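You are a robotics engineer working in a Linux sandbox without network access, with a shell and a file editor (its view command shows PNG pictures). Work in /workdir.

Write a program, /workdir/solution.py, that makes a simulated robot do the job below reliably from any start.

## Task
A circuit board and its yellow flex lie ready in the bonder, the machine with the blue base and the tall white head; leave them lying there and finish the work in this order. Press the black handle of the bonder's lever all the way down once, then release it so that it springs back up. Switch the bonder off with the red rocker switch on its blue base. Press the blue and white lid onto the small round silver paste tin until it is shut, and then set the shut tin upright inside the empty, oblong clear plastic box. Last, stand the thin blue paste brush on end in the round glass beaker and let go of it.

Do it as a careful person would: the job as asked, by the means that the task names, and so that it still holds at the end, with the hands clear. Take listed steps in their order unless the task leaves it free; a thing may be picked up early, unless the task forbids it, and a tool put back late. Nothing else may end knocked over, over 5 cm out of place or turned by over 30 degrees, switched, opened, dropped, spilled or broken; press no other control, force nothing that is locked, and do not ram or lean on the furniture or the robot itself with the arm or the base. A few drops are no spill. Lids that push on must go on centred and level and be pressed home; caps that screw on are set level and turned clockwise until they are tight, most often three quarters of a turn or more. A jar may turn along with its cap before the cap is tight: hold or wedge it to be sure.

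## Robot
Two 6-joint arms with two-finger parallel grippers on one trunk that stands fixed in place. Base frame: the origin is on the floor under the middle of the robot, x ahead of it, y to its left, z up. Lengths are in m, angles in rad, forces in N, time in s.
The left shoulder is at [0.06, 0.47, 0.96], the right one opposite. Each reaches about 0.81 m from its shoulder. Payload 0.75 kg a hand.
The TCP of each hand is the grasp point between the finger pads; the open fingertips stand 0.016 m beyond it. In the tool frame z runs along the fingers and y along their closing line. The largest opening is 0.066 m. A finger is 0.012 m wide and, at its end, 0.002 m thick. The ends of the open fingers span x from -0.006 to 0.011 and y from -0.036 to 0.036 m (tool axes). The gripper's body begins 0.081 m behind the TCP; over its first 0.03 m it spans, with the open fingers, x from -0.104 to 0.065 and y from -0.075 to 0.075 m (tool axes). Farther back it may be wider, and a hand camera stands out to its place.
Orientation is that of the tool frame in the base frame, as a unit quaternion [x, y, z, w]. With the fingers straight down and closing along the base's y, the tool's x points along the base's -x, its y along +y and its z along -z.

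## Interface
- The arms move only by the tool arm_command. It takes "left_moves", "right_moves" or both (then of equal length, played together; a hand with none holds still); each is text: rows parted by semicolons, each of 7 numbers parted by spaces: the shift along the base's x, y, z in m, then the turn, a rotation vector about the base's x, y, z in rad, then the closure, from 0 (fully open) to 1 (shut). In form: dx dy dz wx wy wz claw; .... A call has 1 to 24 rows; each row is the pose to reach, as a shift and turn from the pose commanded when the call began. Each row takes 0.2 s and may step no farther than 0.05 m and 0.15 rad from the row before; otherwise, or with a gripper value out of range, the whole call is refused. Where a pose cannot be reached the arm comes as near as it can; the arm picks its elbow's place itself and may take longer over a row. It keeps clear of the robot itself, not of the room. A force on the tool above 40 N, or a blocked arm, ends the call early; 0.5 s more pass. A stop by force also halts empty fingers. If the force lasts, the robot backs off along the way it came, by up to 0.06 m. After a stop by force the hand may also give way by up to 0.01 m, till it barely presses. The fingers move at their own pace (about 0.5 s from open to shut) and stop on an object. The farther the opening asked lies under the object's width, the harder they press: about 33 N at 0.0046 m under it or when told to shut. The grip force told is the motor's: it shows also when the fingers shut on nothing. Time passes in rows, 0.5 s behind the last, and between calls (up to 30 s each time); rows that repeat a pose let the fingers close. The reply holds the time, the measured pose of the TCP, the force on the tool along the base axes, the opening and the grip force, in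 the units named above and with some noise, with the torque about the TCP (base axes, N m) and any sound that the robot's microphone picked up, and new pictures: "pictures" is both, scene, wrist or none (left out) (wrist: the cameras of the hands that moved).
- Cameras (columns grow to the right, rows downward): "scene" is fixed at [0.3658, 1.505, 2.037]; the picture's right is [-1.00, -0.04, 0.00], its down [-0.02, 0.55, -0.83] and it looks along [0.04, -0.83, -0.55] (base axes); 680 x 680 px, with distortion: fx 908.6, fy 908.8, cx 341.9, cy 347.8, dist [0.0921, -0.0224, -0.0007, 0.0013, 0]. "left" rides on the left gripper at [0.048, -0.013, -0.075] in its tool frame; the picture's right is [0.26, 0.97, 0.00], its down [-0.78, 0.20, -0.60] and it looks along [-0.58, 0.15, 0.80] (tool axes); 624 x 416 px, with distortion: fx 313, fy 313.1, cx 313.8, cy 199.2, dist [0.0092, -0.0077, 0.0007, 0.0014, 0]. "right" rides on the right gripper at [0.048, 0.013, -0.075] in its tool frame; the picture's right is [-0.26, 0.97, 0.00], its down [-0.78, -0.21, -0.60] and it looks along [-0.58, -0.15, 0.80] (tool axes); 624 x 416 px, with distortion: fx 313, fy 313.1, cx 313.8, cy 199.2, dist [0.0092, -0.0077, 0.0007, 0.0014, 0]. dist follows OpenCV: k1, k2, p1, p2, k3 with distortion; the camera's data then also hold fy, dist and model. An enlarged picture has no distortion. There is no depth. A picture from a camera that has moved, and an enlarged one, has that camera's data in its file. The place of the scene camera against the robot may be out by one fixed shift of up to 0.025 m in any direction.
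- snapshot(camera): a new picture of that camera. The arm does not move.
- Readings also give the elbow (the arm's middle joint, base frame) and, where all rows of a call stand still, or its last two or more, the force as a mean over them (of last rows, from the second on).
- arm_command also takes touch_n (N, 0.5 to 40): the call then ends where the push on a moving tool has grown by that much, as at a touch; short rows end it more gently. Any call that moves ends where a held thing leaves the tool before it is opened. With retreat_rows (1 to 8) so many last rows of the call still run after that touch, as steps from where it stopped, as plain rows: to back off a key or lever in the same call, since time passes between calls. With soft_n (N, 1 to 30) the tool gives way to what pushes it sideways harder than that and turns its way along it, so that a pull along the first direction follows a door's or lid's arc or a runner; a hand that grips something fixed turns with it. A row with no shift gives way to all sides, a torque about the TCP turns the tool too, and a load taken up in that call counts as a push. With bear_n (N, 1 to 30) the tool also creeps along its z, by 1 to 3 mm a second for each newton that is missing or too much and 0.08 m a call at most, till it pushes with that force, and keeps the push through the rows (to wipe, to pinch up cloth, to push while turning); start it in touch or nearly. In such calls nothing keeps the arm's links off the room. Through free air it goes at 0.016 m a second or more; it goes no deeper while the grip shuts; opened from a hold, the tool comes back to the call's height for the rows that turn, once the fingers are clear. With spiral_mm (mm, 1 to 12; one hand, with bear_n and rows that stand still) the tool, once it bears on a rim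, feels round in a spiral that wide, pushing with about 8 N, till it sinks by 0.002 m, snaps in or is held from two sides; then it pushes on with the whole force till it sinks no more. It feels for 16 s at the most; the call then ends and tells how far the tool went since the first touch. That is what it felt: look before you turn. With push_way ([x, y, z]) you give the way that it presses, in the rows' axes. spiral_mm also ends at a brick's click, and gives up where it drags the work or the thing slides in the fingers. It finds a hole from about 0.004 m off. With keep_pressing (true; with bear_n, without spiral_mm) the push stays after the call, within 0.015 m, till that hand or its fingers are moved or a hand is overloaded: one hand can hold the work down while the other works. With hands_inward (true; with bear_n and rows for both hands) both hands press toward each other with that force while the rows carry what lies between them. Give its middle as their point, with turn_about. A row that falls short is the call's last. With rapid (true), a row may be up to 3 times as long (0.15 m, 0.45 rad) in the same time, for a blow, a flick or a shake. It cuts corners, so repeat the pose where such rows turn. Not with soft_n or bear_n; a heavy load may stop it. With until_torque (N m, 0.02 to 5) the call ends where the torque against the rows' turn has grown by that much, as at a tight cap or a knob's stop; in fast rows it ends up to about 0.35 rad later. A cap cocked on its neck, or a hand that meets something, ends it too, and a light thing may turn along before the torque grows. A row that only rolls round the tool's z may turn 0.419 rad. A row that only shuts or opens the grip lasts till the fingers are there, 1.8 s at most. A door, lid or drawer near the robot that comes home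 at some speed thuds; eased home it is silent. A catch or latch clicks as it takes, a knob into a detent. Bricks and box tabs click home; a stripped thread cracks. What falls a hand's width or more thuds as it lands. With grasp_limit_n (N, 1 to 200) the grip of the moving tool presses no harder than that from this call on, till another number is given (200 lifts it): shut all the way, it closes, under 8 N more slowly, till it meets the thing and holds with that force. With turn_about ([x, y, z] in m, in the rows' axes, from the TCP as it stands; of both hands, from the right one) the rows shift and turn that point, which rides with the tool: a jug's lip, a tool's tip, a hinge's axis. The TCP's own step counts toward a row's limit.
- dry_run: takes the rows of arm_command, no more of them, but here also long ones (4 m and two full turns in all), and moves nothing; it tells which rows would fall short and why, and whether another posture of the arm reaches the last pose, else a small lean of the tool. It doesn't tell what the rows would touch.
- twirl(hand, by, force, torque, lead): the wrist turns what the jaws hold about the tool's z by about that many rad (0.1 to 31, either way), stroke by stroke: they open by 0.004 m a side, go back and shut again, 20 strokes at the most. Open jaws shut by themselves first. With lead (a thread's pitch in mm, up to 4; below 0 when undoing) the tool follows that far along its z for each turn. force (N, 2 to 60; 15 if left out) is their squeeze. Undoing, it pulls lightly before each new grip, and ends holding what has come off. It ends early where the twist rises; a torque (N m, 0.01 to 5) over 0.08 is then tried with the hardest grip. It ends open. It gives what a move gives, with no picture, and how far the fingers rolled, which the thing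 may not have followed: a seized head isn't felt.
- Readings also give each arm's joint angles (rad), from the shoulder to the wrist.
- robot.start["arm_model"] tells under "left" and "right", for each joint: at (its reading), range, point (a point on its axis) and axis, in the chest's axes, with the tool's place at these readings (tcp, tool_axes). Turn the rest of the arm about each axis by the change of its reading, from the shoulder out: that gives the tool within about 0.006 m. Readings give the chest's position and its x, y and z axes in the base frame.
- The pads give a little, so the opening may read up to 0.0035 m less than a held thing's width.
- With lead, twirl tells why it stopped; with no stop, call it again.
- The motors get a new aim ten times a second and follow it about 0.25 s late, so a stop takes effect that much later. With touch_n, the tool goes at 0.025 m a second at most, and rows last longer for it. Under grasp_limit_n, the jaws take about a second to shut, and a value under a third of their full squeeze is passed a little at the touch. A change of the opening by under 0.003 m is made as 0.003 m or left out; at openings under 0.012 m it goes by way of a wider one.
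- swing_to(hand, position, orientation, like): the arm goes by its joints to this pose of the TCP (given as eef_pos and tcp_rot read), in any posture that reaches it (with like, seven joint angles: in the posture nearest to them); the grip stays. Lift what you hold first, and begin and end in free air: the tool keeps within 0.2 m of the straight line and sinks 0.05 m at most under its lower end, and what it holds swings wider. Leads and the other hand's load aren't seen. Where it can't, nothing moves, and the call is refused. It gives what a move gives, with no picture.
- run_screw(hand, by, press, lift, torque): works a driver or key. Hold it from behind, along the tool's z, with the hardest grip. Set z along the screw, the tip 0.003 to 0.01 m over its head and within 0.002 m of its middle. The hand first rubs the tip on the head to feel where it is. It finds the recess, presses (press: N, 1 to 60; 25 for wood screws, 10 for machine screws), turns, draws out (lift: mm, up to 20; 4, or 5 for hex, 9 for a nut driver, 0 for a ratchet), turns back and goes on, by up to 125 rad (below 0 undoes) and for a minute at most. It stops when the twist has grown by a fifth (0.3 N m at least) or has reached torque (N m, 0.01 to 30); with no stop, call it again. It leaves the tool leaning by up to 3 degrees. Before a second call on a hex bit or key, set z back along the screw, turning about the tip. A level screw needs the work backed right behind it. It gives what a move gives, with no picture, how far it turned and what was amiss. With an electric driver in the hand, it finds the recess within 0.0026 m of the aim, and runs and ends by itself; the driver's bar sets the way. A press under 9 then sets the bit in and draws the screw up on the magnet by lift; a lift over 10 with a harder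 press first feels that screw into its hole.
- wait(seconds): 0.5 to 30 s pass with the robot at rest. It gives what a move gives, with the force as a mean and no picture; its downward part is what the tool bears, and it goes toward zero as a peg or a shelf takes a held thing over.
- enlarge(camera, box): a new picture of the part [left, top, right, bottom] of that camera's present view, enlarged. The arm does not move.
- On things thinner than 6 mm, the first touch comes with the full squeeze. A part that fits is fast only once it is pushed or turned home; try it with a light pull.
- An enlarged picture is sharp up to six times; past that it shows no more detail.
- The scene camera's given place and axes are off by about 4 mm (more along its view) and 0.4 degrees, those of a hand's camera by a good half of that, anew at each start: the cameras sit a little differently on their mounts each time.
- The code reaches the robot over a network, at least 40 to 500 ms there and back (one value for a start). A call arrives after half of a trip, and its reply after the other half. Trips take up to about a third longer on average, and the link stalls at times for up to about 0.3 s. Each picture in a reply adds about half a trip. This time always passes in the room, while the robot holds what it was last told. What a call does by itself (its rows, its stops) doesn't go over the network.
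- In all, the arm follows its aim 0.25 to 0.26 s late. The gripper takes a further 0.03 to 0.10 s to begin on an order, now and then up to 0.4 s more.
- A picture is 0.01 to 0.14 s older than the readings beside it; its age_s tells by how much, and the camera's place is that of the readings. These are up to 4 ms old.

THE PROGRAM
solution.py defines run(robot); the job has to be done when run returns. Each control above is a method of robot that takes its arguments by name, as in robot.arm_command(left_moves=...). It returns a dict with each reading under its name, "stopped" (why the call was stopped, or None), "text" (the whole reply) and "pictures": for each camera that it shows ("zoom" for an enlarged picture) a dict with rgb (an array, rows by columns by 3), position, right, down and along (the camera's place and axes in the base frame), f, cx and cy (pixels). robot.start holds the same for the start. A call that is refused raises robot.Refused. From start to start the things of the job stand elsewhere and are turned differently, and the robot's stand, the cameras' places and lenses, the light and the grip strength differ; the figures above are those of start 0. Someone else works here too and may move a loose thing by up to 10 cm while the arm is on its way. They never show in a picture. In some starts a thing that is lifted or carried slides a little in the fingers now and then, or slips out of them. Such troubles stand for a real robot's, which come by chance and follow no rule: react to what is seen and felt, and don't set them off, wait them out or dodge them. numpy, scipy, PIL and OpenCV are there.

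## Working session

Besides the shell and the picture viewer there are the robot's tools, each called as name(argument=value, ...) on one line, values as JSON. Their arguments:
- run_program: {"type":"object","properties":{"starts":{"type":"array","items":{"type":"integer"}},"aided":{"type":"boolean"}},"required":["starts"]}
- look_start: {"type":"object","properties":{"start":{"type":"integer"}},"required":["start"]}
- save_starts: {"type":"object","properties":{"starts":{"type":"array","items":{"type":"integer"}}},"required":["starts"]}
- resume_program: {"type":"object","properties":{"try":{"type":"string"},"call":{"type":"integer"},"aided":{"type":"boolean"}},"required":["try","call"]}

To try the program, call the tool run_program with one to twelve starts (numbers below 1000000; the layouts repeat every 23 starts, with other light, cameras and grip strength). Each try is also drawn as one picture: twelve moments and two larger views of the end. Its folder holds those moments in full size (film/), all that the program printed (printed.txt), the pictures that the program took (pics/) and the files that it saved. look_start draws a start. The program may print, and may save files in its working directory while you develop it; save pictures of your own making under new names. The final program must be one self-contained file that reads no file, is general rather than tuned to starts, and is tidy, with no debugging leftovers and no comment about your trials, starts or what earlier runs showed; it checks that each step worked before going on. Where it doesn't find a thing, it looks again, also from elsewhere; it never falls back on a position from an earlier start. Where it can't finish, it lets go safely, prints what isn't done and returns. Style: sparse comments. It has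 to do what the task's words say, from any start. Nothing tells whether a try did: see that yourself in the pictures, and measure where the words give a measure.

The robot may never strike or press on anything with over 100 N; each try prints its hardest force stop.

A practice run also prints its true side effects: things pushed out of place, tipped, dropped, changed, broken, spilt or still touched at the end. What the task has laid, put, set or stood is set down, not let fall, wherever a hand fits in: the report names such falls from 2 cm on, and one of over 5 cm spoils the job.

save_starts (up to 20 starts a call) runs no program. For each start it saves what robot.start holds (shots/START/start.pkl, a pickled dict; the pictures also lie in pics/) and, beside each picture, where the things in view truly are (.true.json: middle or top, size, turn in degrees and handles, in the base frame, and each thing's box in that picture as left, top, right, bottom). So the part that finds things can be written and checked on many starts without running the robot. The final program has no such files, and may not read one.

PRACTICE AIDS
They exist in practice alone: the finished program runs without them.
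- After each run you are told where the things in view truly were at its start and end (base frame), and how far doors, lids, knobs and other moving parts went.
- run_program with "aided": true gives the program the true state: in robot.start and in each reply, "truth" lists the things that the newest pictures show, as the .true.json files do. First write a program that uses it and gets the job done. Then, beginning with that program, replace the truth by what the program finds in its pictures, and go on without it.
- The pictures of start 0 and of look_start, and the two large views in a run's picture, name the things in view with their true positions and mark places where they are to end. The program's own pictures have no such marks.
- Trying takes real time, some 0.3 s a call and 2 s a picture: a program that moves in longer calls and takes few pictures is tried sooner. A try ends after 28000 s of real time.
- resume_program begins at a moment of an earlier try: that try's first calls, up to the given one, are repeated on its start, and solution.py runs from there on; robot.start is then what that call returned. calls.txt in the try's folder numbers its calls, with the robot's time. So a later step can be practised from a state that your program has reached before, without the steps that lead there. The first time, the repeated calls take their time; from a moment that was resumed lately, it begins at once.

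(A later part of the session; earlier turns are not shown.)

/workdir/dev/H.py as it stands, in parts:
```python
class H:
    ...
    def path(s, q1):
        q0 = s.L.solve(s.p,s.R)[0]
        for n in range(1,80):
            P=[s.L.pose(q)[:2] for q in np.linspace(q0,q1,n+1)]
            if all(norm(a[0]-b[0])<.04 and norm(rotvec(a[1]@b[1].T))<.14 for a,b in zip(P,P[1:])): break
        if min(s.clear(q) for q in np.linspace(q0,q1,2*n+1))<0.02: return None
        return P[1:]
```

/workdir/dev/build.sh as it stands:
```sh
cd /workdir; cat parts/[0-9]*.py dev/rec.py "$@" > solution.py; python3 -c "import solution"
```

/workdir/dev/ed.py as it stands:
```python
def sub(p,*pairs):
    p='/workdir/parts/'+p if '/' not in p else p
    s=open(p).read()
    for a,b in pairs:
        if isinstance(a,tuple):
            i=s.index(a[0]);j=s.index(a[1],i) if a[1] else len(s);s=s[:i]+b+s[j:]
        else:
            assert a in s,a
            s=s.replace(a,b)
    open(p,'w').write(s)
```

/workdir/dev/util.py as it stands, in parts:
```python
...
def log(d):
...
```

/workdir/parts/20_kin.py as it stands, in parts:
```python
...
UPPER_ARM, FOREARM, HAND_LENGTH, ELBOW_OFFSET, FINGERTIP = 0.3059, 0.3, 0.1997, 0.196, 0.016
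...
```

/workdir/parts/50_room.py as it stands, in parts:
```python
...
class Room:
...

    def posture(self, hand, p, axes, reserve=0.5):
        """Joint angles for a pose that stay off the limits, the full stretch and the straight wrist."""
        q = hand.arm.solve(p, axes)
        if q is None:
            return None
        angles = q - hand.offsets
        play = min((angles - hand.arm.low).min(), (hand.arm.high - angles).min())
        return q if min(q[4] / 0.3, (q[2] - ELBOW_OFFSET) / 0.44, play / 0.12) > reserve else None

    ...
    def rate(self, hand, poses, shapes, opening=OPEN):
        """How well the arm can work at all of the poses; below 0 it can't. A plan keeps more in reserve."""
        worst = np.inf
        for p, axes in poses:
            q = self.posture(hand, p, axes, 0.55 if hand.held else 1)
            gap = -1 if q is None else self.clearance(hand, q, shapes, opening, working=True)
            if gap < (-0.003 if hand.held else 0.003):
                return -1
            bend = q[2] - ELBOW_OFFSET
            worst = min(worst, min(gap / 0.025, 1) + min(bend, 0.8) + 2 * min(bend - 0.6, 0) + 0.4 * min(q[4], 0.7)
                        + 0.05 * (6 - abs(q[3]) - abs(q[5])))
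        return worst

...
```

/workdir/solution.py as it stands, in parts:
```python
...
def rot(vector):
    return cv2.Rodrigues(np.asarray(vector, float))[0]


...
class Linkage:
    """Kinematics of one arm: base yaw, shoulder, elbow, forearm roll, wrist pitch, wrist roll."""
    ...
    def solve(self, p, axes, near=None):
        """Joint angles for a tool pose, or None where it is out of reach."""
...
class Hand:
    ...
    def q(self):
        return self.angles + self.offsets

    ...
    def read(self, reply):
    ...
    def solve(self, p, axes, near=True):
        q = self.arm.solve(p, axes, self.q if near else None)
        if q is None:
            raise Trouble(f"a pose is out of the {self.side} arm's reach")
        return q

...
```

```bash
cd /workdir; cat > dev/fr2.py <<'E'
from see import *
import glob,re
sys.path.insert(0,'/workdir')
import solution as S
from scipy.spatial.transform import Rotation
for d in sorted(glob.glob(sys.argv[1])):
    L=list(log(d)); st=L[0][3]
    arms={s:S.Linkage(st['arm_model'][s],st['chest position']) for s in ('left','right')}
    tr=[(int(m[1]),m[2]) for m in re.finditer(r'^\s*\[(\d+)\] (\w+)',open(d+'/trace.txt').read(),re.M)]
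    last=st
    for n,name,kw,r in L:
        if name=='arm_command':
            s=list(kw)[0].split('_')[0]
            rows=np.array([[float(x) for x in q.split()] for q in kw[s+'_moves'].split(';')])
            p=np.array(last[s+'_eef_pos']);A=Rotation.from_quat(last[s+'_tcp_rot']).as_matrix()
            qs=[arms[s].solve(p+w[:3],S.rot(w[3:6])@A) for w in rows]
            m=min([q[2] for q in qs if q is not None],default=9); e0=last[s+'_joint angles'][3]; e1=r[s+'_joint angles'][3]
            if min(m,e1)<.62 and e0>.62: print(d[5:],n,[f for k,f in tr if k<n][-1],round(e0,2),round(m,2),e1)
            last=r
E
python3 dev/fr2.py 'runs/01[345]_start*'
```

```text
013_start13 170 lift 0.79 0.5 0.483
013_start14 149 lift 0.79 0.56 0.548
014_start12 156 lift 0.81 0.55 0.525
014_start15 161 lift 0.94 0.58 0.51
014_start16 125 lift 0.82 0.6 0.564
014_start16 180 lift 0.91 0.61 0.548
014_start20 175 lift 0.92 0.58 0.508
014_start21 197 lift 0.79 0.53 0.501
014_start22 228 lift 0.94 0.57 0.543
015_start101 158 lift 0.89 0.57 0.517
015_start92 121 lift 0.81 0.58 0.55
015_start93 157 lift 0.95 0.48 0.367
015_start95 232 lift 0.71 0.52 0.501
015_start96 161 lift 0.95 0.57 0.459
015_start97 119 lift 0.77 0.57 0.541
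015_start98 151 lift 1.02 0.64 0.579
```

```bash
cd /workdir; cp -r parts parts_bak4; python3 - <<'E'
import sys; sys.path.insert(0,'/workdir/dev')
from ed import sub
sub('50_room.py',
("def posture(self, hand, p, axes, reserve=0.5):","def posture(self, hand, p, axes, reserve=0.5, bend=0.43):"),
("return q if min(q[4] / 0.3, (q[2] - ELBOW_OFFSET) / 0.44, play / 0.12) > reserve else None",
 "return q if q[2] - ELBOW_OFFSET > bend and min(q[4] / 0.3, play / 0.12) > reserve else None"),
("q = self.posture(hand, p, axes, 0.55 if hand.held else 1)","q = self.posture(hand, p, axes, *((0.55, 0.24) if hand.held else (1, 0.44)))"))
E
grep -n "posture(" parts/*.py | grep -v "posture(angle\|posture(LEVER"; sh dev/build.sh dev/trace.py
```

```text
parts/50_room.py:102:    def posture(self, hand, p, axes, reserve=0.5, bend=0.43):
parts/50_room.py:129:            found = [self.posture(hand, p + up * Z - back * heading(q[0]), axes) for up, back in ESCAPES]
parts/50_room.py:155:            q = self.posture(hand, p, axes, *((0.55, 0.24) if hand.held else (1, 0.44)))
parts/50_room.py:179:                q = self.posture(hand, p, axes, 1) if share > max(0.4, shares.max() - 0.25) else None
parts/60_robot.py:211:        self.go(hand, room.posture(hand, p - 0.04 * axes[:, 2], axes))
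parts/60_robot.py:237:            q = self.room.posture(hand, p + rise * Z, axes)
parts/70_job.py:87:        self.go(hand, room.posture(hand, over, axes))
```

run_program(starts=[230,231,232,233,234,235,242,243,244,245,251,252])

```text
start 230: the program ran to its end; ended at 340 s after 201 calls; force stops 0; side effects: none; picture: runs/016_start230/film.png
truly, at the start (base frame, m): bonder lever middle [0.588, 0.165, 1.205], turned to -0.0 degrees (shut 0.0, open 62.0); bonder heater switch middle [0.575, 0.44, 0.906], turned to 9.0 degrees (shut -9.0, open 9.0); bonding paste tin middle [0.482, 0.085, 0.858], turned -66.0 degrees; chip box top [0.474, 0.322, 0.854], turned 96.0 degrees; paste brush middle [0.422, -0.097, 0.855], turned 3.0 degrees; lab beaker middle [0.509, -0.308, 0.897], turned -35.0 degrees; heat tape roll middle [0.39, 0.61, 0.855], turned -90.0 degrees; lidded parts box middle [0.474, 0.322, 0.88], turned 96.0 degrees; test button middle [0.606, -0.425, 0.894], slid to -0.0 (shut 0.0, open 0.003); clear tape roll middle [0.39, 0.73, 0.856], turned -90.0 degrees; curled end of the flex middle [0.512, 0.651, 0.851], turned to 1.3 degrees (shut 0.0, open 80.0); middle of the flex middle [0.525, 0.65, 0.85], turned to 0.0 degrees (shut 0.0, open 80.0); driver flex middle [0.538, 0.649, 0.85], turned 175.0 degrees; bonder head middle [0.66, 0.25, 1.021], slid to 0.0 (shut 0.0, open 0.043)
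truly, at the end (base frame, m): bonder lever middle [0.588, 0.165, 1.205], turned to -0.0 degrees (shut 0.0, open 62.0); bonder heater switch middle [0.575, 0.44, 0.906], turned to -9.0 degrees (shut -9.0, open 9.0); bonding paste tin middle [0.474, 0.32, 0.862], turned 137.0 degrees; chip box top [0.474, 0.322, 0.854], turned 96.0 degrees; paste brush middle [0.512, -0.279, 0.95], turned 82.0 degrees; lab beaker middle [0.509, -0.308, 0.897], turned -35.0 degrees; heat tape roll middle [0.39, 0.61, 0.855], turned -90.0 degrees; lidded parts box middle [0.474, 0.322, 0.88], turned 96.0 degrees; paste tin lid middle [0.474, 0.32, 0.869], turned 115.0 degrees; test button middle [0.606, -0.425, 0.894], slid to -0.0 (shut 0.0, open 0.003); clear tape roll middle [0.39, 0.73, 0.856], turned -90.0 degrees; curled end of the flex middle [0.512, 0.651, 0.851], turned to 1.3 degrees (shut 0.0, open 80.0); middle of the flex middle [0.525, 0.65, 0.85], turned to 0.0 degrees (shut 0.0, open 80.0); driver flex middle [0.538, 0.649, 0.85], turned 175.0 degrees; bonder head middle [0.66, 0.25, 1.021], slid to 0.0 (shut 0.0, open 0.043)
truly, parts that move: bonder lever turns from 0 (shut) to 62 (open) degrees: -0 at the start, -0 to 62 on the way, -0 at the end; bonder heater switch turns from -9 (shut) to 9 (open) degrees: 9 at the start, -9 to 9 on the way, -9 at the end; test button slides from 0 (shut) to 3 (open) mm: -0 at the start, -0 to -0 on the way, -0 at the end; curled end of the flex turns from 0 (shut) to 80 (open) degrees: 1.3 at the start, 1.3 to 1.3 on the way, 1.3 at the end; middle of the flex turns from 0 (shut) to 80 (open) degrees: 0 at the start, 0 to 0 on the way, 0 at the end; bonder head slides from 0 (shut) to 43 (open) mm: 0 at the start, 0 to 43 on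 the way, 0 at the end; preheater dial turns from 0 (shut) to 270 (open) degrees: 0 at the start, 0 to 0 on the way, 0 at the end; tester lid turns from 0 (shut) to 100 (open) degrees: 100 at the start, 100 to 100 on the way, 100 at the end
All steps are done.

start 231: the program ran to its end; ended at 466 s after 258 calls; force stops 0; side effects: none; picture: runs/016_start231/film.png
truly, at the start (base frame, m): bonder lever middle [0.638, 0.165, 1.205], turned to -0.0 degrees (shut 0.0, open 62.0); bonder heater switch middle [0.625, 0.44, 0.906], turned to 9.0 degrees (shut -9.0, open 9.0); bonding paste tin middle [0.465, 0.136, 0.858], turned 163.0 degrees; chip box top [0.472, 0.286, 0.854], turned -118.0 degrees; paste brush middle [0.425, -0.083, 0.855], turned 65.0 degrees; lab beaker middle [0.45, -0.282, 0.897], turned 64.0 degrees; heat tape roll middle [0.44, 0.61, 0.855], turned -90.0 degrees; lidded parts box middle [0.472, 0.286, 0.88], turned -118.0 degrees; clear tape roll middle [0.44, 0.73, 0.856], turned -90.0 degrees; curled end of the flex middle [0.562, 0.651, 0.851], turned to 1.3 degrees (shut 0.0, open 80.0); test button middle [0.656, -0.425, 0.894], slid to -0.0 (shut 0.0, open 0.003); middle of the flex middle [0.575, 0.65, 0.85], turned to 0.0 degrees (shut 0.0, open 80.0)
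truly, at the end (base frame, m): bonder lever middle [0.638, 0.165, 1.205], turned to -0.0 degrees (shut 0.0, open 62.0); bonder heater switch middle [0.625, 0.44, 0.906], turned to -9.0 degrees (shut -9.0, open 9.0); chip box top [0.472, 0.286, 0.854], turned -118.0 degrees; paste brush middle [0.453, -0.251, 0.951], turned 80.0 degrees; lab beaker middle [0.45, -0.282, 0.897], turned 64.0 degrees; lidded parts box middle [0.472, 0.286, 0.88], turned -118.0 degrees; paste tin lid middle [0.471, 0.288, 0.869], turned 6.0 degrees; test button middle [0.656, -0.425, 0.894], slid to -0.0 (shut 0.0, open 0.003)
truly, parts that move: bonder lever turns from 0 (shut) to 62 (open) degrees: -0 at the start, -0 to 62 on the way, -0 at the end; bonder heater switch turns from -9 (shut) to 9 (open) degrees: 9 at the start, -9 to 9 on the way, -9 at the end; curled end of the flex turns from 0 (shut) to 80 (open) degrees: 1.3 at the start, 1.3 to 1.3 on the way, 1.3 at the end; test button slides from 0 (shut) to 3 (open) mm: -0 at the start, -0 to -0 on the way, -0 at the end; middle of the flex turns from 0 (shut) to 80 (open) degrees: 0 at the start, 0 to 0 on the way, 0 at the end; preheater dial turns from 0 (shut) to 270 (open) degrees: 0 at the start, 0 to 0 on the way, 0 at the end; tester power switch turns from -9 (shut) to 9 (open) degrees: -9 at the start, -9 to -9 on the way, -9 at the end; bonder head slides from 0 (shut) to 43 (open) mm: 0 at the start, 0 to 43 on the way, 0 at the end
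Trouble: the tin is not where it was
Trouble: left arm: stopped in row 6 (left hand): the held thing left the tool; the commanded pose is now the measured one
Trouble: the shut tin is not in the fingers
Trouble: left arm: stopped in row 11 (left hand): the held thing left the tool; the commanded pose is now the measured one
Trouble: the shut tin is not in the fingers
All steps are done.

start 232: the program ran to its end; ended at 363 s after 219 calls; force stops 0; side effects: none; picture: runs/016_start232/film.png
truly, at the start (base frame, m): bonder lever middle [0.588, 0.165, 1.205], turned to -0.0 degrees (shut 0.0, open 62.0); bonder heater switch middle [0.575, 0.44, 0.906], turned to 9.0 degrees (shut -9.0, open 9.0); bonding paste tin middle [0.431, -0.01, 0.858], turned 9.0 degrees; chip box top [0.389, 0.168, 0.854], turned -110.0 degrees; paste brush middle [0.369, -0.156, 0.855], turned -94.0 degrees; lab beaker middle [0.479, -0.219, 0.897], turned -147.0 degrees; heat tape roll middle [0.39, 0.61, 0.855], turned -90.0 degrees; test button middle [0.606, -0.425, 0.894], slid to -0.0 (shut 0.0, open 0.003); clear tape roll middle [0.39, 0.73, 0.856], turned -90.0 degrees; curled end of the flex middle [0.512, 0.651, 0.851], turned to 1.3 degrees (shut 0.0, open 80.0); middle of the flex middle [0.525, 0.65, 0.85], turned to 0.0 degrees (shut 0.0, open 80.0); lidded parts box middle [0.389, 0.168, 0.88], turned -110.0 degrees; driver flex middle [0.538, 0.649, 0.85], turned 175.0 degrees; bonder head middle [0.66, 0.25, 1.021], slid to 0.0 (shut 0.0, open 0.043)
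truly, at the end (base frame, m): bonder lever middle [0.588, 0.165, 1.205], turned to -0.0 degrees (shut 0.0, open 62.0); bonder heater switch middle [0.575, 0.44, 0.906], turned to -9.0 degrees (shut -9.0, open 9.0); bonding paste tin middle [0.389, 0.167, 0.862], turned 57.0 degrees; chip box top [0.389, 0.168, 0.854], turned -110.0 degrees; paste brush middle [0.483, -0.191, 0.951], turned 79.0 degrees; lab beaker middle [0.48, -0.219, 0.897], turned -147.0 degrees; heat tape roll middle [0.39, 0.61, 0.855], turned -90.0 degrees; clear tape roll middle [0.39, 0.73, 0.856], turned -90.0 degrees; test button middle [0.606, -0.425, 0.894], slid to -0.0 (shut 0.0, open 0.003); curled end of the flex middle [0.512, 0.651, 0.851], turned to 1.3 degrees (shut 0.0, open 80.0); middle of the flex middle [0.525, 0.65, 0.85], turned to 0.0 degrees (shut 0.0, open 80.0); lidded parts box middle [0.389, 0.168, 0.88], turned -110.0 degrees; paste tin lid middle [0.389, 0.167, 0.869], turned -87.0 degrees; driver flex middle [0.538, 0.649, 0.85], turned 175.0 degrees; bonder head middle [0.66, 0.25, 1.021], slid to 0.0 (shut 0.0, open 0.043)
truly, parts that move: bonder lever turns from 0 (shut) to 62 (open) degrees: -0 at the start, -0 to 62 on the way, -0 at the end; bonder heater switch turns from -9 (shut) to 9 (open) degrees: 9 at the start, -9 to 9 on the way, -9 at the end; test button slides from 0 (shut) to 3 (open) mm: -0 at the start, -0 to -0 on the way, -0 at the end; curled end of the flex turns from 0 (shut) to 80 (open) degrees: 1.3 at the start, 1.3 to 1.3 on the way, 1.3 at the end; middle of the flex turns from 0 (shut) to 80 (open) degrees: 0 at the start, 0 to 0 on the way, 0 at the end; bonder head slides from 0 (shut) to 43 (open) mm: 0 at the start, 0 to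 43 on the way, 0 at the end; preheater dial turns from 0 (shut) to 270 (open) degrees: 0 at the start, 0 to 0 on the way, 0 at the end; tester lid turns from 0 (shut) to 100 (open) degrees: 100 at the start, 100 to 100 on the way, 100 at the end
Trouble: the right camera finds no place to look from
All steps are done.

start 233: the program ran to its end; ended at 563 s after 309 calls; force stops 0; side effects: none; picture: runs/016_start233/film.png
truly, at the start (base frame, m): bonder lever middle [0.538, 0.215, 1.205], turned to -0.0 degrees (shut 0.0, open 62.0); bonder heater switch middle [0.525, 0.49, 0.906], turned to 9.0 degrees (shut -9.0, open 9.0); bonding paste tin middle [0.418, 0.189, 0.858], turned 6.0 degrees; chip box top [0.316, 0.279, 0.854], turned -99.0 degrees; paste brush middle [0.305, 0.064, 0.855], turned -75.0 degrees; lab beaker middle [0.415, -0.236, 0.897], turned 82.0 degrees; lidded parts box middle [0.316, 0.279, 0.88], turned -99.0 degrees; heat tape roll middle [0.34, 0.66, 0.855], turned -90.0 degrees; bonder head middle [0.61, 0.3, 1.021], slid to 0.0 (shut 0.0, open 0.043); test button middle [0.556, -0.375, 0.894], slid to -0.0 (shut 0.0, open 0.003); hot bar middle [0.61, 0.3, 0.976], slid to -0.0 (shut 0.0, open 0.003); driver flex middle [0.592, 0.313, 0.913], turned -90.0 degrees; middle of the flex middle [0.592, 0.3, 0.913], turned to 0.0 degrees (shut 0.0, open 80.0); preheater dial middle [0.511, -0.7, 0.884], turned to 0.0 degrees (shut 0.0, open 270.0); clear tape roll middle [0.34, 0.78, 0.856], turned -90.0 degrees; bonder middle [0.633, 0.3, 1.03], turned -90.0 degrees
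truly, at the end (base frame, m): bonder lever middle [0.538, 0.215, 1.205], turned to -0.0 degrees (shut 0.0, open 62.0); bonder heater switch middle [0.525, 0.49, 0.906], turned to -9.0 degrees (shut -9.0, open 9.0); chip box top [0.316, 0.279, 0.854], turned -99.0 degrees; paste brush middle [0.42, -0.204, 0.951], turned 74.0 degrees; lab beaker middle [0.415, -0.236, 0.897], turned 82.0 degrees; lidded parts box middle [0.316, 0.279, 0.88], turned -99.0 degrees; paste tin lid middle [0.315, 0.278, 0.869], turned 14.0 degrees; heat tape roll middle [0.34, 0.66, 0.855], turned -90.0 degrees; test button middle [0.556, -0.375, 0.894], slid to -0.0 (shut 0.0, open 0.003); hot bar middle [0.61, 0.3, 0.976], slid to -0.0 (shut 0.0, open 0.003); driver flex middle [0.592, 0.313, 0.913], turned -90.0 degrees; preheater dial middle [0.511, -0.7, 0.884], turned to 0.0 degrees (shut 0.0, open 270.0); middle of the flex middle [0.592, 0.3, 0.913], turned to 0.0 degrees (shut 0.0, open 80.0); curled end of the flex middle [0.592, 0.287, 0.915], turned to 1.3 degrees (shut 0.0, open 80.0); clear tape roll middle [0.34, 0.78, 0.856], turned -90.0 degrees; bonder middle [0.633, 0.3, 1.03], turned -90.0 degrees
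truly, parts that move: bonder lever turns from 0 (shut) to 62 (open) degrees: -0 at the start, -0 to 62 on the way, -0 at the end; bonder heater switch turns from -9 (shut) to 9 (open) degrees: 9 at the start, -9 to 9 on the way, -9 at the end; bonder head slides from 0 (shut) to 43 (open) mm: 0 at the start, 0 to 0 on the way, 0 at the end; test button slides from 0 (shut) to 3 (open) mm: -0 at the start, -0 to -0 on the way, -0 at the end; hot bar slides from 0 (shut) to 3 (open) mm: -0 at the start, -0 to -0 on the way, -0 at the end; middle of the flex turns from 0 (shut) to 80 (open) degrees: 0 at the start, 0 to 0 on the way, 0 at the end; preheater dial turns from 0 (shut) to 270 (open) degrees: 0 at the start, 0 to 0 on the way, 0 at the end; tester lid turns from 0 (shut) to 100 (open) degrees: 100 at the start, 100 to 100 on the way, 100 at the end
Trouble: the brush has moved
Trouble: the brush has moved
Trouble: the brush has moved
Trouble: the brush has moved
All steps are done.

start 234: the program ran to its end; ended at 627 s after 359 calls; force stops 0; side effects: none; picture: runs/016_start234/film.png
truly, at the start (base frame, m): bonder lever middle [0.588, 0.165, 1.205], turned to -0.0 degrees (shut 0.0, open 62.0); bonder heater switch middle [0.575, 0.44, 0.906], turned to 9.0 degrees (shut -9.0, open 9.0); bonding paste tin middle [0.461, 0.141, 0.858], turned 34.0 degrees; chip box top [0.42, 0.291, 0.854], turned -74.0 degrees; paste brush middle [0.421, -0.027, 0.855], turned 96.0 degrees; lab beaker middle [0.43, -0.267, 0.897], turned 157.0 degrees; heat tape roll middle [0.39, 0.61, 0.855], turned -90.0 degrees; lidded parts box middle [0.42, 0.291, 0.88], turned -74.0 degrees; test button middle [0.606, -0.425, 0.894], slid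 to -0.0 (shut 0.0, open 0.003); clear tape roll middle [0.39, 0.73, 0.856], turned -90.0 degrees; curled end of the flex middle [0.512, 0.651, 0.851], turned to 1.3 degrees (shut 0.0, open 80.0); middle of the flex middle [0.525, 0.65, 0.85], turned to 0.0 degrees (shut 0.0, open 80.0); driver flex middle [0.538, 0.649, 0.85], turned 175.0 degrees; bonder head middle [0.66, 0.25, 1.021], slid to 0.0 (shut 0.0, open 0.043)
truly, at the end (base frame, m): bonder lever middle [0.588, 0.165, 1.205], turned to -0.0 degrees (shut 0.0, open 62.0); bonder heater switch middle [0.575, 0.44, 0.906], turned to -9.0 degrees (shut -9.0, open 9.0); bonding paste tin middle [0.461, 0.141, 0.858], turned 34.0 degrees; chip box top [0.42, 0.291, 0.854], turned -74.0 degrees; paste brush middle [0.366, 0.017, 0.855], turned 107.0 degrees; lab beaker middle [0.43, -0.267, 0.897], turned 157.0 degrees; lidded parts box middle [0.42, 0.291, 0.88], turned -74.0 degrees; test button middle [0.606, -0.425, 0.894], slid to -0.0 (shut 0.0, open 0.003); bonder head middle [0.66, 0.25, 1.021], slid to 0.0 (shut 0.0, open 0.043)
truly, parts that move: bonder lever turns from 0 (shut) to 62 (open) degrees: -0 at the start, -0 to 62 on the way, -0 at the end; bonder heater switch turns from -9 (shut) to 9 (open) degrees: 9 at the start, -9 to 9 on the way, -9 at the end; test button slides from 0 (shut) to 3 (open) mm: -0 at the start, -0 to -0 on the way, -0 at the end; curled end of the flex turns from 0 (shut) to 80 (open) degrees: 1.3 at the start, 1.3 to 1.3 on the way, 1.3 at the end; middle of the flex turns from 0 (shut) to 80 (open) degrees: 0 at the start, 0 to 0 on the way, 0 at the end; bonder head slides from 0 (shut) to 43 (open) mm: 0 at the start, 0 to 43 on the way, 0 at the end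; preheater dial turns from 0 (shut) to 270 (open) degrees: 0 at the start, 0 to 0 on the way, 0 at the end; tester lid turns from 0 (shut) to 100 (open) degrees: 100 at the start, 100 to 100 on the way, 100 at the end
Trouble: the left camera finds no place to look from
Trouble: the shut tin is not to be found
Trouble: the shut tin is not to be found
Trouble: the shut tin is not to be found
Trouble: the shut tin is not to be found
Trouble: the shut tin is not to be found
Not done: set the tin in the box; stand the brush in the beaker

start 235: the program ran to its end; ended at 361 s after 181 calls; force stops 0; side effects: none; picture: runs/016_start235/film.png
truly, at the start (base frame, m): bonder lever middle [0.588, 0.165, 1.205], turned to -0.0 degrees (shut 0.0, open 62.0); bonder heater switch middle [0.575, 0.44, 0.906], turned to 9.0 degrees (shut -9.0, open 9.0); bonding paste tin middle [0.5, 0.08, 0.858], turned -90.0 degrees; chip box top [0.414, 0.203, 0.854], turned 145.0 degrees; paste brush middle [0.39, -0.058, 0.855], turned -127.0 degrees; lab beaker middle [0.424, -0.238, 0.897], turned 160.0 degrees; heat tape roll middle [0.39, 0.61, 0.855], turned -90.0 degrees; lidded parts box middle [0.414, 0.203, 0.88], turned 145.0 degrees; test button middle [0.606, -0.425, 0.894], slid to -0.0 (shut 0.0, open 0.003); clear tape roll middle [0.39, 0.73, 0.856], turned -90.0 degrees; curled end of the flex middle [0.512, 0.651, 0.851], turned to 1.3 degrees (shut 0.0, open 80.0); middle of the flex middle [0.525, 0.65, 0.85], turned to 0.0 degrees (shut 0.0, open 80.0); driver flex middle [0.538, 0.649, 0.85], turned 175.0 degrees; bonder head middle [0.66, 0.25, 1.021], slid to 0.0 (shut 0.0, open 0.043)
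truly, at the end (base frame, m): bonder lever middle [0.588, 0.165, 1.205], turned to -0.0 degrees (shut 0.0, open 62.0); bonder heater switch middle [0.575, 0.44, 0.906], turned to -9.0 degrees (shut -9.0, open 9.0); bonding paste tin middle [0.42, 0.201, 0.862], turned 168.0 degrees; paste brush middle [0.427, -0.208, 0.951], turned 79.0 degrees; lab beaker middle [0.424, -0.238, 0.897], turned 160.0 degrees; heat tape roll middle [0.39, 0.61, 0.855], turned -90.0 degrees; lidded parts box middle [0.414, 0.203, 0.88], turned 145.0 degrees; test button middle [0.606, -0.425, 0.894], slid to -0.0 (shut 0.0, open 0.003); clear tape roll middle [0.39, 0.73, 0.856], turned -90.0 degrees; paste tin lid middle [0.42, 0.201, 0.869], turned -157.0 degrees; curled end of the flex middle [0.512, 0.651, 0.851], turned to 1.3 degrees (shut 0.0, open 80.0); middle of the flex middle [0.525, 0.65, 0.85], turned to 0.0 degrees (shut 0.0, open 80.0); driver flex middle [0.538, 0.649, 0.85], turned 175.0 degrees; bonder head middle [0.66, 0.25, 1.021], slid to 0.0 (shut 0.0, open 0.043)
truly, parts that move: bonder lever turns from 0 (shut) to 62 (open) degrees: -0 at the start, -0 to 62 on the way, -0 at the end; bonder heater switch turns from -9 (shut) to 9 (open) degrees: 9 at the start, -9 to 9 on the way, -9 at the end; test button slides from 0 (shut) to 3 (open) mm: -0 at the start, -0 to -0 on the way, -0 at the end; curled end of the flex turns from 0 (shut) to 80 (open) degrees: 1.3 at the start, 1.3 to 1.3 on the way, 1.3 at the end; middle of the flex turns from 0 (shut) to 80 (open) degrees: 0 at the start, 0 to 0 on the way, 0 at the end; bonder head slides from 0 (shut) to 43 (open) mm: 0 at the start, 0 to 43 on the way, 0 at the end; preheater dial turns from 0 (shut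) to 270 (open) degrees: 0 at the start, 0 to 0 on the way, 0 at the end; tester lid turns from 0 (shut) to 100 (open) degrees: 100 at the start, 100 to 100 on the way, 100 at the end
All steps are done.

start 242: the program ran to its end; ended at 336 s after 188 calls; force stops 0; side effects: none; picture: runs/016_start242/film.png
truly, at the start (base frame, m): bonder lever middle [0.588, 0.165, 1.205], turned to -0.0 degrees (shut 0.0, open 62.0); bonder heater switch middle [0.575, 0.44, 0.906], turned to 9.0 degrees (shut -9.0, open 9.0); bonding paste tin middle [0.451, 0.161, 0.858], turned -146.0 degrees; chip box top [0.446, 0.347, 0.854], turned 77.0 degrees; paste brush middle [0.419, -0.099, 0.855], turned -4.0 degrees; lab beaker middle [0.41, -0.187, 0.897], turned 56.0 degrees; lidded parts box middle [0.446, 0.347, 0.88], turned 77.0 degrees; heat tape roll middle [0.39, 0.61, 0.855], turned -90.0 degrees; test button middle [0.606, -0.425, 0.894], slid to -0.0 (shut 0.0, open 0.003); clear tape roll middle [0.39, 0.73, 0.856], turned -90.0 degrees; curled end of the flex middle [0.512, 0.651, 0.851], turned to 1.3 degrees (shut 0.0, open 80.0); middle of the flex middle [0.525, 0.65, 0.85], turned to 0.0 degrees (shut 0.0, open 80.0); driver flex middle [0.538, 0.649, 0.85], turned 175.0 degrees; bonder head middle [0.66, 0.25, 1.021], slid to 0.0 (shut 0.0, open 0.043)
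truly, at the end (base frame, m): bonder lever middle [0.588, 0.165, 1.205], turned to -0.0 degrees (shut 0.0, open 62.0); bonder heater switch middle [0.575, 0.44, 0.906], turned to -9.0 degrees (shut -9.0, open 9.0); chip box top [0.446, 0.347, 0.854], turned 77.0 degrees; paste brush middle [0.413, -0.156, 0.95], turned 82.0 degrees; lab beaker middle [0.41, -0.187, 0.897], turned 56.0 degrees; lidded parts box middle [0.446, 0.347, 0.88], turned 77.0 degrees; paste tin lid middle [0.446, 0.346, 0.869], turned -34.0 degrees; heat tape roll middle [0.39, 0.61, 0.855], turned -90.0 degrees; test button middle [0.606, -0.425, 0.894], slid to -0.0 (shut 0.0, open 0.003); bonder head middle [0.66, 0.25, 1.021], slid to 0.0 (shut 0.0, open 0.043)
truly, parts that move: bonder lever turns from 0 (shut) to 62 (open) degrees: -0 at the start, -0 to 62 on the way, -0 at the end; bonder heater switch turns from -9 (shut) to 9 (open) degrees: 9 at the start, -9 to 9 on the way, -9 at the end; test button slides from 0 (shut) to 3 (open) mm: -0 at the start, -0 to -0 on the way, -0 at the end; curled end of the flex turns from 0 (shut) to 80 (open) degrees: 1.3 at the start, 1.3 to 1.3 on the way, 1.3 at the end; middle of the flex turns from 0 (shut) to 80 (open) degrees: 0 at the start, 0 to 0 on the way, 0 at the end; bonder head slides from 0 (shut) to 43 (open) mm: 0 at the start, 0 to 43 on the way, 0 at the end; preheater dial turns from 0 (shut) to 270 (open) degrees: 0 at the start, 0 to 0 on the way, 0 at the end; tester lid turns from 0 (shut) to 100 (open) degrees: 100 at the start, 100 to 100 on the way, 100 at the end
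All steps are done.

start 243: the program ran to its end; ended at 301 s after 175 calls; force stops 0; side effects: none; picture: runs/016_start243/film.png
truly, at the start (base frame, m): bonder lever middle [0.588, 0.165, 1.205], turned to -0.0 degrees (shut 0.0, open 62.0); bonder heater switch middle [0.575, 0.44, 0.906], turned to 9.0 degrees (shut -9.0, open 9.0); bonding paste tin middle [0.418, 0.146, 0.858], turned -69.0 degrees; chip box top [0.451, 0.304, 0.854], turned -61.0 degrees; paste brush middle [0.4, -0.034, 0.855], turned 93.0 degrees; lab beaker middle [0.444, -0.28, 0.897], turned 86.0 degrees; heat tape roll middle [0.39, 0.61, 0.855], turned -90.0 degrees; lidded parts box middle [0.451, 0.304, 0.88], turned -61.0 degrees; test button middle [0.606, -0.425, 0.894], slid to -0.0 (shut 0.0, open 0.003); clear tape roll middle [0.39, 0.73, 0.856], turned -90.0 degrees; curled end of the flex middle [0.512, 0.651, 0.851], turned to 1.3 degrees (shut 0.0, open 80.0); middle of the flex middle [0.525, 0.65, 0.85], turned to 0.0 degrees (shut 0.0, open 80.0); driver flex middle [0.538, 0.649, 0.85], turned 175.0 degrees; bonder head middle [0.66, 0.25, 1.021], slid to 0.0 (shut 0.0, open 0.043)
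truly, at the end (base frame, m): bonder lever middle [0.588, 0.165, 1.205], turned to -0.0 degrees (shut 0.0, open 62.0); bonder heater switch middle [0.575, 0.44, 0.906], turned to -9.0 degrees (shut -9.0, open 9.0); chip box top [0.451, 0.304, 0.854], turned -61.0 degrees; paste brush middle [0.446, -0.248, 0.95], turned 82.0 degrees; lab beaker middle [0.444, -0.28, 0.897], turned 86.0 degrees; lidded parts box middle [0.451, 0.304, 0.88], turned -61.0 degrees; paste tin lid middle [0.453, 0.302, 0.869], turned 53.0 degrees; test button middle [0.606, -0.425, 0.894], slid to -0.0 (shut 0.0, open 0.003); bonder head middle [0.66, 0.25, 1.021], slid to 0.0 (shut 0.0, open 0.043)
truly, parts that move: bonder lever turns from 0 (shut) to 62 (open) degrees: -0 at the start, -0 to 62 on the way, -0 at the end; bonder heater switch turns from -9 (shut) to 9 (open) degrees: 9 at the start, -9 to 9 on the way, -9 at the end; test button slides from 0 (shut) to 3 (open) mm: -0 at the start, -0 to -0 on the way, -0 at the end; curled end of the flex turns from 0 (shut) to 80 (open) degrees: 1.3 at the start, 1.3 to 1.3 on the way, 1.3 at the end; middle of the flex turns from 0 (shut) to 80 (open) degrees: 0 at the start, 0 to 0 on the way, 0 at the end; bonder head slides from 0 (shut) to 43 (open) mm: 0 at the start, 0 to 43 on the way, 0 at the end; preheater dial turns from 0 (shut) to 270 (open) degrees: 0 at the start, 0 to 0 on the way, 0 at the end; tester lid turns from 0 (shut) to 100 (open) degrees: 100 at the start, 100 to 100 on the way, 100 at the end
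All steps are done.

start 244: the program ran to its end; ended at 303 s after 172 calls; force stops 0; side effects: none; picture: runs/016_start244/film.png
truly, at the start (base frame, m): bonder lever middle [0.638, 0.165, 1.205], turned to -0.0 degrees (shut 0.0, open 62.0); bonder heater switch middle [0.625, 0.44, 0.906], turned to 9.0 degrees (shut -9.0, open 9.0); bonding paste tin middle [0.499, 0.151, 0.858], turned -140.0 degrees; chip box top [0.468, 0.304, 0.854], turned 5.0 degrees; paste brush middle [0.456, 0.023, 0.855], turned 177.0 degrees; lab beaker middle [0.5, -0.3, 0.897], turned -66.0 degrees; heat tape roll middle [0.44, 0.61, 0.855], turned -90.0 degrees; lidded parts box middle [0.468, 0.304, 0.88], turned 5.0 degrees; clear tape roll middle [0.44, 0.73, 0.856], turned -90.0 degrees; curled end of the flex middle [0.562, 0.651, 0.851], turned to 1.3 degrees (shut 0.0, open 80.0); test button middle [0.656, -0.425, 0.894], slid to -0.0 (shut 0.0, open 0.003)
truly, at the end (base frame, m): bonder lever middle [0.638, 0.165, 1.205], turned to -0.0 degrees (shut 0.0, open 62.0); bonder heater switch middle [0.625, 0.44, 0.906], turned to -9.0 degrees (shut -9.0, open 9.0); chip box top [0.468, 0.304, 0.854], turned 4.0 degrees; paste brush middle [0.503, -0.272, 0.95], turned 84.0 degrees; lab beaker middle [0.5, -0.3, 0.897], turned -66.0 degrees; heat tape roll middle [0.44, 0.61, 0.855], turned -90.0 degrees; lidded parts box middle [0.468, 0.304, 0.88], turned 4.0 degrees; paste tin lid middle [0.469, 0.305, 0.869], turned -84.0 degrees; clear tape roll middle [0.44, 0.73, 0.856], turned -90.0 degrees; curled end of the flex middle [0.562, 0.651, 0.851], turned to 1.3 degrees (shut 0.0, open 80.0); test button middle [0.656, -0.425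, 0.894], slid to -0.0 (shut 0.0, open 0.003)
truly, parts that move: bonder lever turns from 0 (shut) to 62 (open) degrees: -0 at the start, -0 to 62 on the way, -0 at the end; bonder heater switch turns from -9 (shut) to 9 (open) degrees: 9 at the start, -9 to 9 on the way, -9 at the end; curled end of the flex turns from 0 (shut) to 80 (open) degrees: 1.3 at the start, 1.3 to 1.3 on the way, 1.3 at the end; test button slides from 0 (shut) to 3 (open) mm: -0 at the start, -0 to -0 on the way, -0 at the end; preheater dial turns from 0 (shut) to 270 (open) degrees: 0 at the start, 0 to 0 on the way, 0 at the end; tester power switch turns from -9 (shut) to 9 (open) degrees: -9 at the start, -9 to -9 on the way, -9 at the end; middle of the flex turns from 0 (shut) to 80 (open) degrees: 0 at the start, 0 to 0 on the way, 0 at the end; bonder head slides from 0 (shut) to 43 (open) mm: 0 at the start, 0 to 43 on the way, 0 at the end
All steps are done.

start 245: the program ran to its end; ended at 356 s after 184 calls; force stops 0; side effects: none; picture: runs/016_start245/film.png
truly, at the start (base frame, m): bonder lever middle [0.588, 0.165, 1.205], turned to -0.0 degrees (shut 0.0, open 62.0); bonder heater switch middle [0.575, 0.44, 0.906], turned to 9.0 degrees (shut -9.0, open 9.0); bonding paste tin middle [0.499, 0.115, 0.858], turned -98.0 degrees; chip box top [0.419, 0.327, 0.854], turned 83.0 degrees; paste brush middle [0.435, 0.063, 0.855], turned -98.0 degrees; lab beaker middle [0.443, -0.276, 0.897], turned -104.0 degrees; lidded parts box middle [0.419, 0.327, 0.88], turned 83.0 degrees; heat tape roll middle [0.39, 0.61, 0.855], turned -90.0 degrees; clear tape roll middle [0.39, 0.73, 0.856], turned -90.0 degrees; test button middle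 [0.606, -0.425, 0.894], slid to -0.0 (shut 0.0, open 0.003); curled end of the flex middle [0.512, 0.651, 0.851], turned to 1.3 degrees (shut 0.0, open 80.0); middle of the flex middle [0.525, 0.65, 0.85], turned to 0.0 degrees (shut 0.0, open 80.0); driver flex middle [0.538, 0.649, 0.85], turned 175.0 degrees
truly, at the end (base frame, m): bonder lever middle [0.588, 0.165, 1.205], turned to -0.0 degrees (shut 0.0, open 62.0); bonder heater switch middle [0.575, 0.44, 0.906], turned to -9.0 degrees (shut -9.0, open 9.0); chip box top [0.419, 0.327, 0.854], turned 83.0 degrees; paste brush middle [0.451, -0.247, 0.949], turned 77.0 degrees; lab beaker middle [0.443, -0.276, 0.897], turned -104.0 degrees; lidded parts box middle [0.419, 0.327, 0.88], turned 83.0 degrees; paste tin lid middle [0.418, 0.325, 0.869], turned 74.0 degrees; heat tape roll middle [0.39, 0.61, 0.855], turned -90.0 degrees; clear tape roll middle [0.39, 0.73, 0.856], turned -90.0 degrees; test button middle [0.606, -0.425, 0.894], slid to -0.0 (shut 0.0, open 0.003); bonder head middle [0.66, 0.25, 1.021], slid to 0.0 (shut 0.0, open 0.043)
truly, parts that move: bonder lever turns from 0 (shut) to 62 (open) degrees: -0 at the start, -0 to 62 on the way, -0 at the end; bonder heater switch turns from -9 (shut) to 9 (open) degrees: 9 at the start, -9 to 9 on the way, -9 at the end; test button slides from 0 (shut) to 3 (open) mm: -0 at the start, -0 to -0 on the way, -0 at the end; curled end of the flex turns from 0 (shut) to 80 (open) degrees: 1.3 at the start, 1.3 to 1.3 on the way, 1.3 at the end; middle of the flex turns from 0 (shut) to 80 (open) degrees: 0 at the start, 0 to 0 on the way, 0 at the end; preheater dial turns from 0 (shut) to 270 (open) degrees: 0 at the start, 0 to 0 on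 the way, 0 at the end; tester lid turns from 0 (shut) to 100 (open) degrees: 100 at the start, 100 to 100 on the way, 100 at the end; tester power switch turns from -9 (shut) to 9 (open) degrees: -9 at the start, -9 to -9 on the way, -9 at the end
All steps are done.

start 251: the program ran to its end; ended at 316 s after 189 calls; force stops 0; side effects: none; picture: runs/016_start251/film.png
truly, at the start (base frame, m): bonder lever middle [0.588, 0.165, 1.205], turned to -0.0 degrees (shut 0.0, open 62.0); bonder heater switch middle [0.575, 0.44, 0.906], turned to 9.0 degrees (shut -9.0, open 9.0); bonding paste tin middle [0.492, 0.07, 0.858], turned 152.0 degrees; chip box top [0.396, 0.284, 0.854], turned -53.0 degrees; paste brush middle [0.416, -0.005, 0.855], turned 95.0 degrees; lab beaker middle [0.399, -0.251, 0.897], turned 31.0 degrees; heat tape roll middle [0.39, 0.61, 0.855], turned -90.0 degrees; lidded parts box middle [0.396, 0.284, 0.88], turned -53.0 degrees; test button middle [0.606, -0.425, 0.894], slid to -0.0 (shut 0.0, open 0.003); clear tape roll middle [0.39, 0.73, 0.856], turned -90.0 degrees; curled end of the flex middle [0.512, 0.651, 0.851], turned to 1.3 degrees (shut 0.0, open 80.0); middle of the flex middle [0.525, 0.65, 0.85], turned to 0.0 degrees (shut 0.0, open 80.0); driver flex middle [0.538, 0.649, 0.85], turned 175.0 degrees; bonder head middle [0.66, 0.25, 1.021], slid to 0.0 (shut 0.0, open 0.043)
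truly, at the end (base frame, m): bonder lever middle [0.588, 0.165, 1.205], turned to -0.0 degrees (shut 0.0, open 62.0); bonder heater switch middle [0.575, 0.44, 0.906], turned to -9.0 degrees (shut -9.0, open 9.0); bonding paste tin middle [0.396, 0.281, 0.862], turned -150.0 degrees; chip box top [0.396, 0.284, 0.854], turned -53.0 degrees; paste brush middle [0.404, -0.22, 0.951], turned 80.0 degrees; lab beaker middle [0.399, -0.251, 0.897], turned 31.0 degrees; heat tape roll middle [0.39, 0.61, 0.855], turned -90.0 degrees; lidded parts box middle [0.396, 0.284, 0.88], turned -53.0 degrees; paste tin lid middle [0.396, 0.281, 0.869], turned -30.0 degrees; clear tape roll middle [0.39, 0.73, 0.856], turned -90.0 degrees; test button middle [0.606, -0.425, 0.894], slid to -0.0 (shut 0.0, open 0.003); curled end of the flex middle [0.512, 0.651, 0.851], turned to 1.3 degrees (shut 0.0, open 80.0); middle of the flex middle [0.525, 0.65, 0.85], turned to 0.0 degrees (shut 0.0, open 80.0); driver flex middle [0.538, 0.649, 0.85], turned 175.0 degrees; bonder head middle [0.66, 0.25, 1.021], slid to 0.0 (shut 0.0, open 0.043)
truly, parts that move: bonder lever turns from 0 (shut) to 62 (open) degrees: -0 at the start, -0 to 62 on the way, -0 at the end; bonder heater switch turns from -9 (shut) to 9 (open) degrees: 9 at the start, -9 to 9 on the way, -9 at the end; test button slides from 0 (shut) to 3 (open) mm: -0 at the start, -0 to -0 on the way, -0 at the end; curled end of the flex turns from 0 (shut) to 80 (open) degrees: 1.3 at the start, 1.3 to 1.3 on the way, 1.3 at the end; middle of the flex turns from 0 (shut) to 80 (open) degrees: 0 at the start, 0 to 0 on the way, 0 at the end; bonder head slides from 0 (shut) to 43 (open) mm: 0 at the start, 0 to 43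 on the way, 0 at the end; preheater dial turns from 0 (shut) to 270 (open) degrees: 0 at the start, 0 to 0 on the way, 0 at the end; tester lid turns from 0 (shut) to 100 (open) degrees: 100 at the start, 100 to 100 on the way, 100 at the end
All steps are done.

start 252: the program ran to its end; ended at 321 s after 186 calls; force stops 0; side effects: none; picture: runs/016_start252/film.png
truly, at the start (base frame, m): bonder lever middle [0.538, 0.215, 1.205], turned to -0.0 degrees (shut 0.0, open 62.0); bonder heater switch middle [0.525, 0.49, 0.906], turned to 9.0 degrees (shut -9.0, open 9.0); bonding paste tin middle [0.425, 0.212, 0.858], turned -179.0 degrees; chip box top [0.401, 0.356, 0.854], turned -93.0 degrees; paste brush middle [0.311, 0.097, 0.855], turned -63.0 degrees; lab beaker middle [0.343, -0.219, 0.897], turned 157.0 degrees; lidded parts box middle [0.401, 0.356, 0.88], turned -93.0 degrees; heat tape roll middle [0.34, 0.66, 0.855], turned -90.0 degrees; test button middle [0.556, -0.375, 0.894], slid to -0.0 (shut 0.0, open 0.003); bonder head middle [0.61, 0.3, 1.021], slid to 0.0 (shut 0.0, open 0.043); hot bar middle [0.61, 0.3, 0.976], slid to -0.0 (shut 0.0, open 0.003); driver flex middle [0.592, 0.313, 0.913], turned -90.0 degrees; curled end of the flex middle [0.462, 0.701, 0.851], turned to 1.3 degrees (shut 0.0, open 80.0); middle of the flex middle [0.592, 0.3, 0.913], turned to 0.0 degrees (shut 0.0, open 80.0); middle of the flex middle [0.475, 0.7, 0.85], turned to 0.0 degrees (shut 0.0, open 80.0); curled end of the flex middle [0.592, 0.287, 0.915], turned to 1.3 degrees (shut 0.0, open 80.0)
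truly, at the end (base frame, m): bonder lever middle [0.538, 0.215, 1.205], turned to -0.0 degrees (shut 0.0, open 62.0); bonder heater switch middle [0.525, 0.49, 0.906], turned to -9.0 degrees (shut -9.0, open 9.0); bonding paste tin middle [0.402, 0.354, 0.862], turned -146.0 degrees; chip box top [0.401, 0.356, 0.854], turned -93.0 degrees; paste brush middle [0.344, -0.189, 0.951], turned 79.0 degrees; lab beaker middle [0.343, -0.219, 0.897], turned 157.0 degrees; lidded parts box middle [0.401, 0.356, 0.88], turned -93.0 degrees; paste tin lid middle [0.402, 0.354, 0.869], turned 12.0 degrees; heat tape roll middle [0.34, 0.66, 0.855], turned -90.0 degrees; test button middle [0.556, -0.375, 0.894], slid to -0.0 (shut 0.0, open 0.003); bonder head middle [0.61, 0.3, 1.021], slid to 0.0 (shut 0.0, open 0.043); hot bar middle [0.61, 0.3, 0.976], slid to -0.0 (shut 0.0, open 0.003); preheater dial middle [0.511, -0.7, 0.884], turned to 0.0 degrees (shut 0.0, open 270.0); driver flex middle [0.592, 0.313, 0.913], turned -90.0 degrees; curled end of the flex middle [0.462, 0.701, 0.851], turned to 1.3 degrees (shut 0.0, open 80.0); middle of the flex middle [0.592, 0.3, 0.913], turned to 0.0 degrees (shut 0.0, open 80.0)
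truly, parts that move: bonder lever turns from 0 (shut) to 62 (open) degrees: -0 at the start, -0 to 62 on the way, -0 at the end; bonder heater switch turns from -9 (shut) to 9 (open) degrees: 9 at the start, -9 to 9 on the way, -9 at the end; test button slides from 0 (shut) to 3 (open) mm: -0 at the start, -0 to -0 on the way, -0 at the end; bonder head slides from 0 (shut) to 43 (open) mm: 0 at the start, 0 to 43 on the way, 0 at the end; hot bar slides from 0 (shut) to 3 (open) mm: -0 at the start, -0 to 0.9 on the way, -0 at the end; curled end of the flex turns from 0 (shut) to 80 (open) degrees: 1.3 at the start, 1.3 to 1.3 on the way, 1.3 at the end; middle of the flex turns from 0 (shut) to 80 (open) degrees: 0 at the start, 0 to 0 on the way, 0 at the end; middle of the flex turns from 0 (shut) to 80 (open) degrees: 0 at the start, 0 to 0 on the way, 0 at the end
All steps are done.
```

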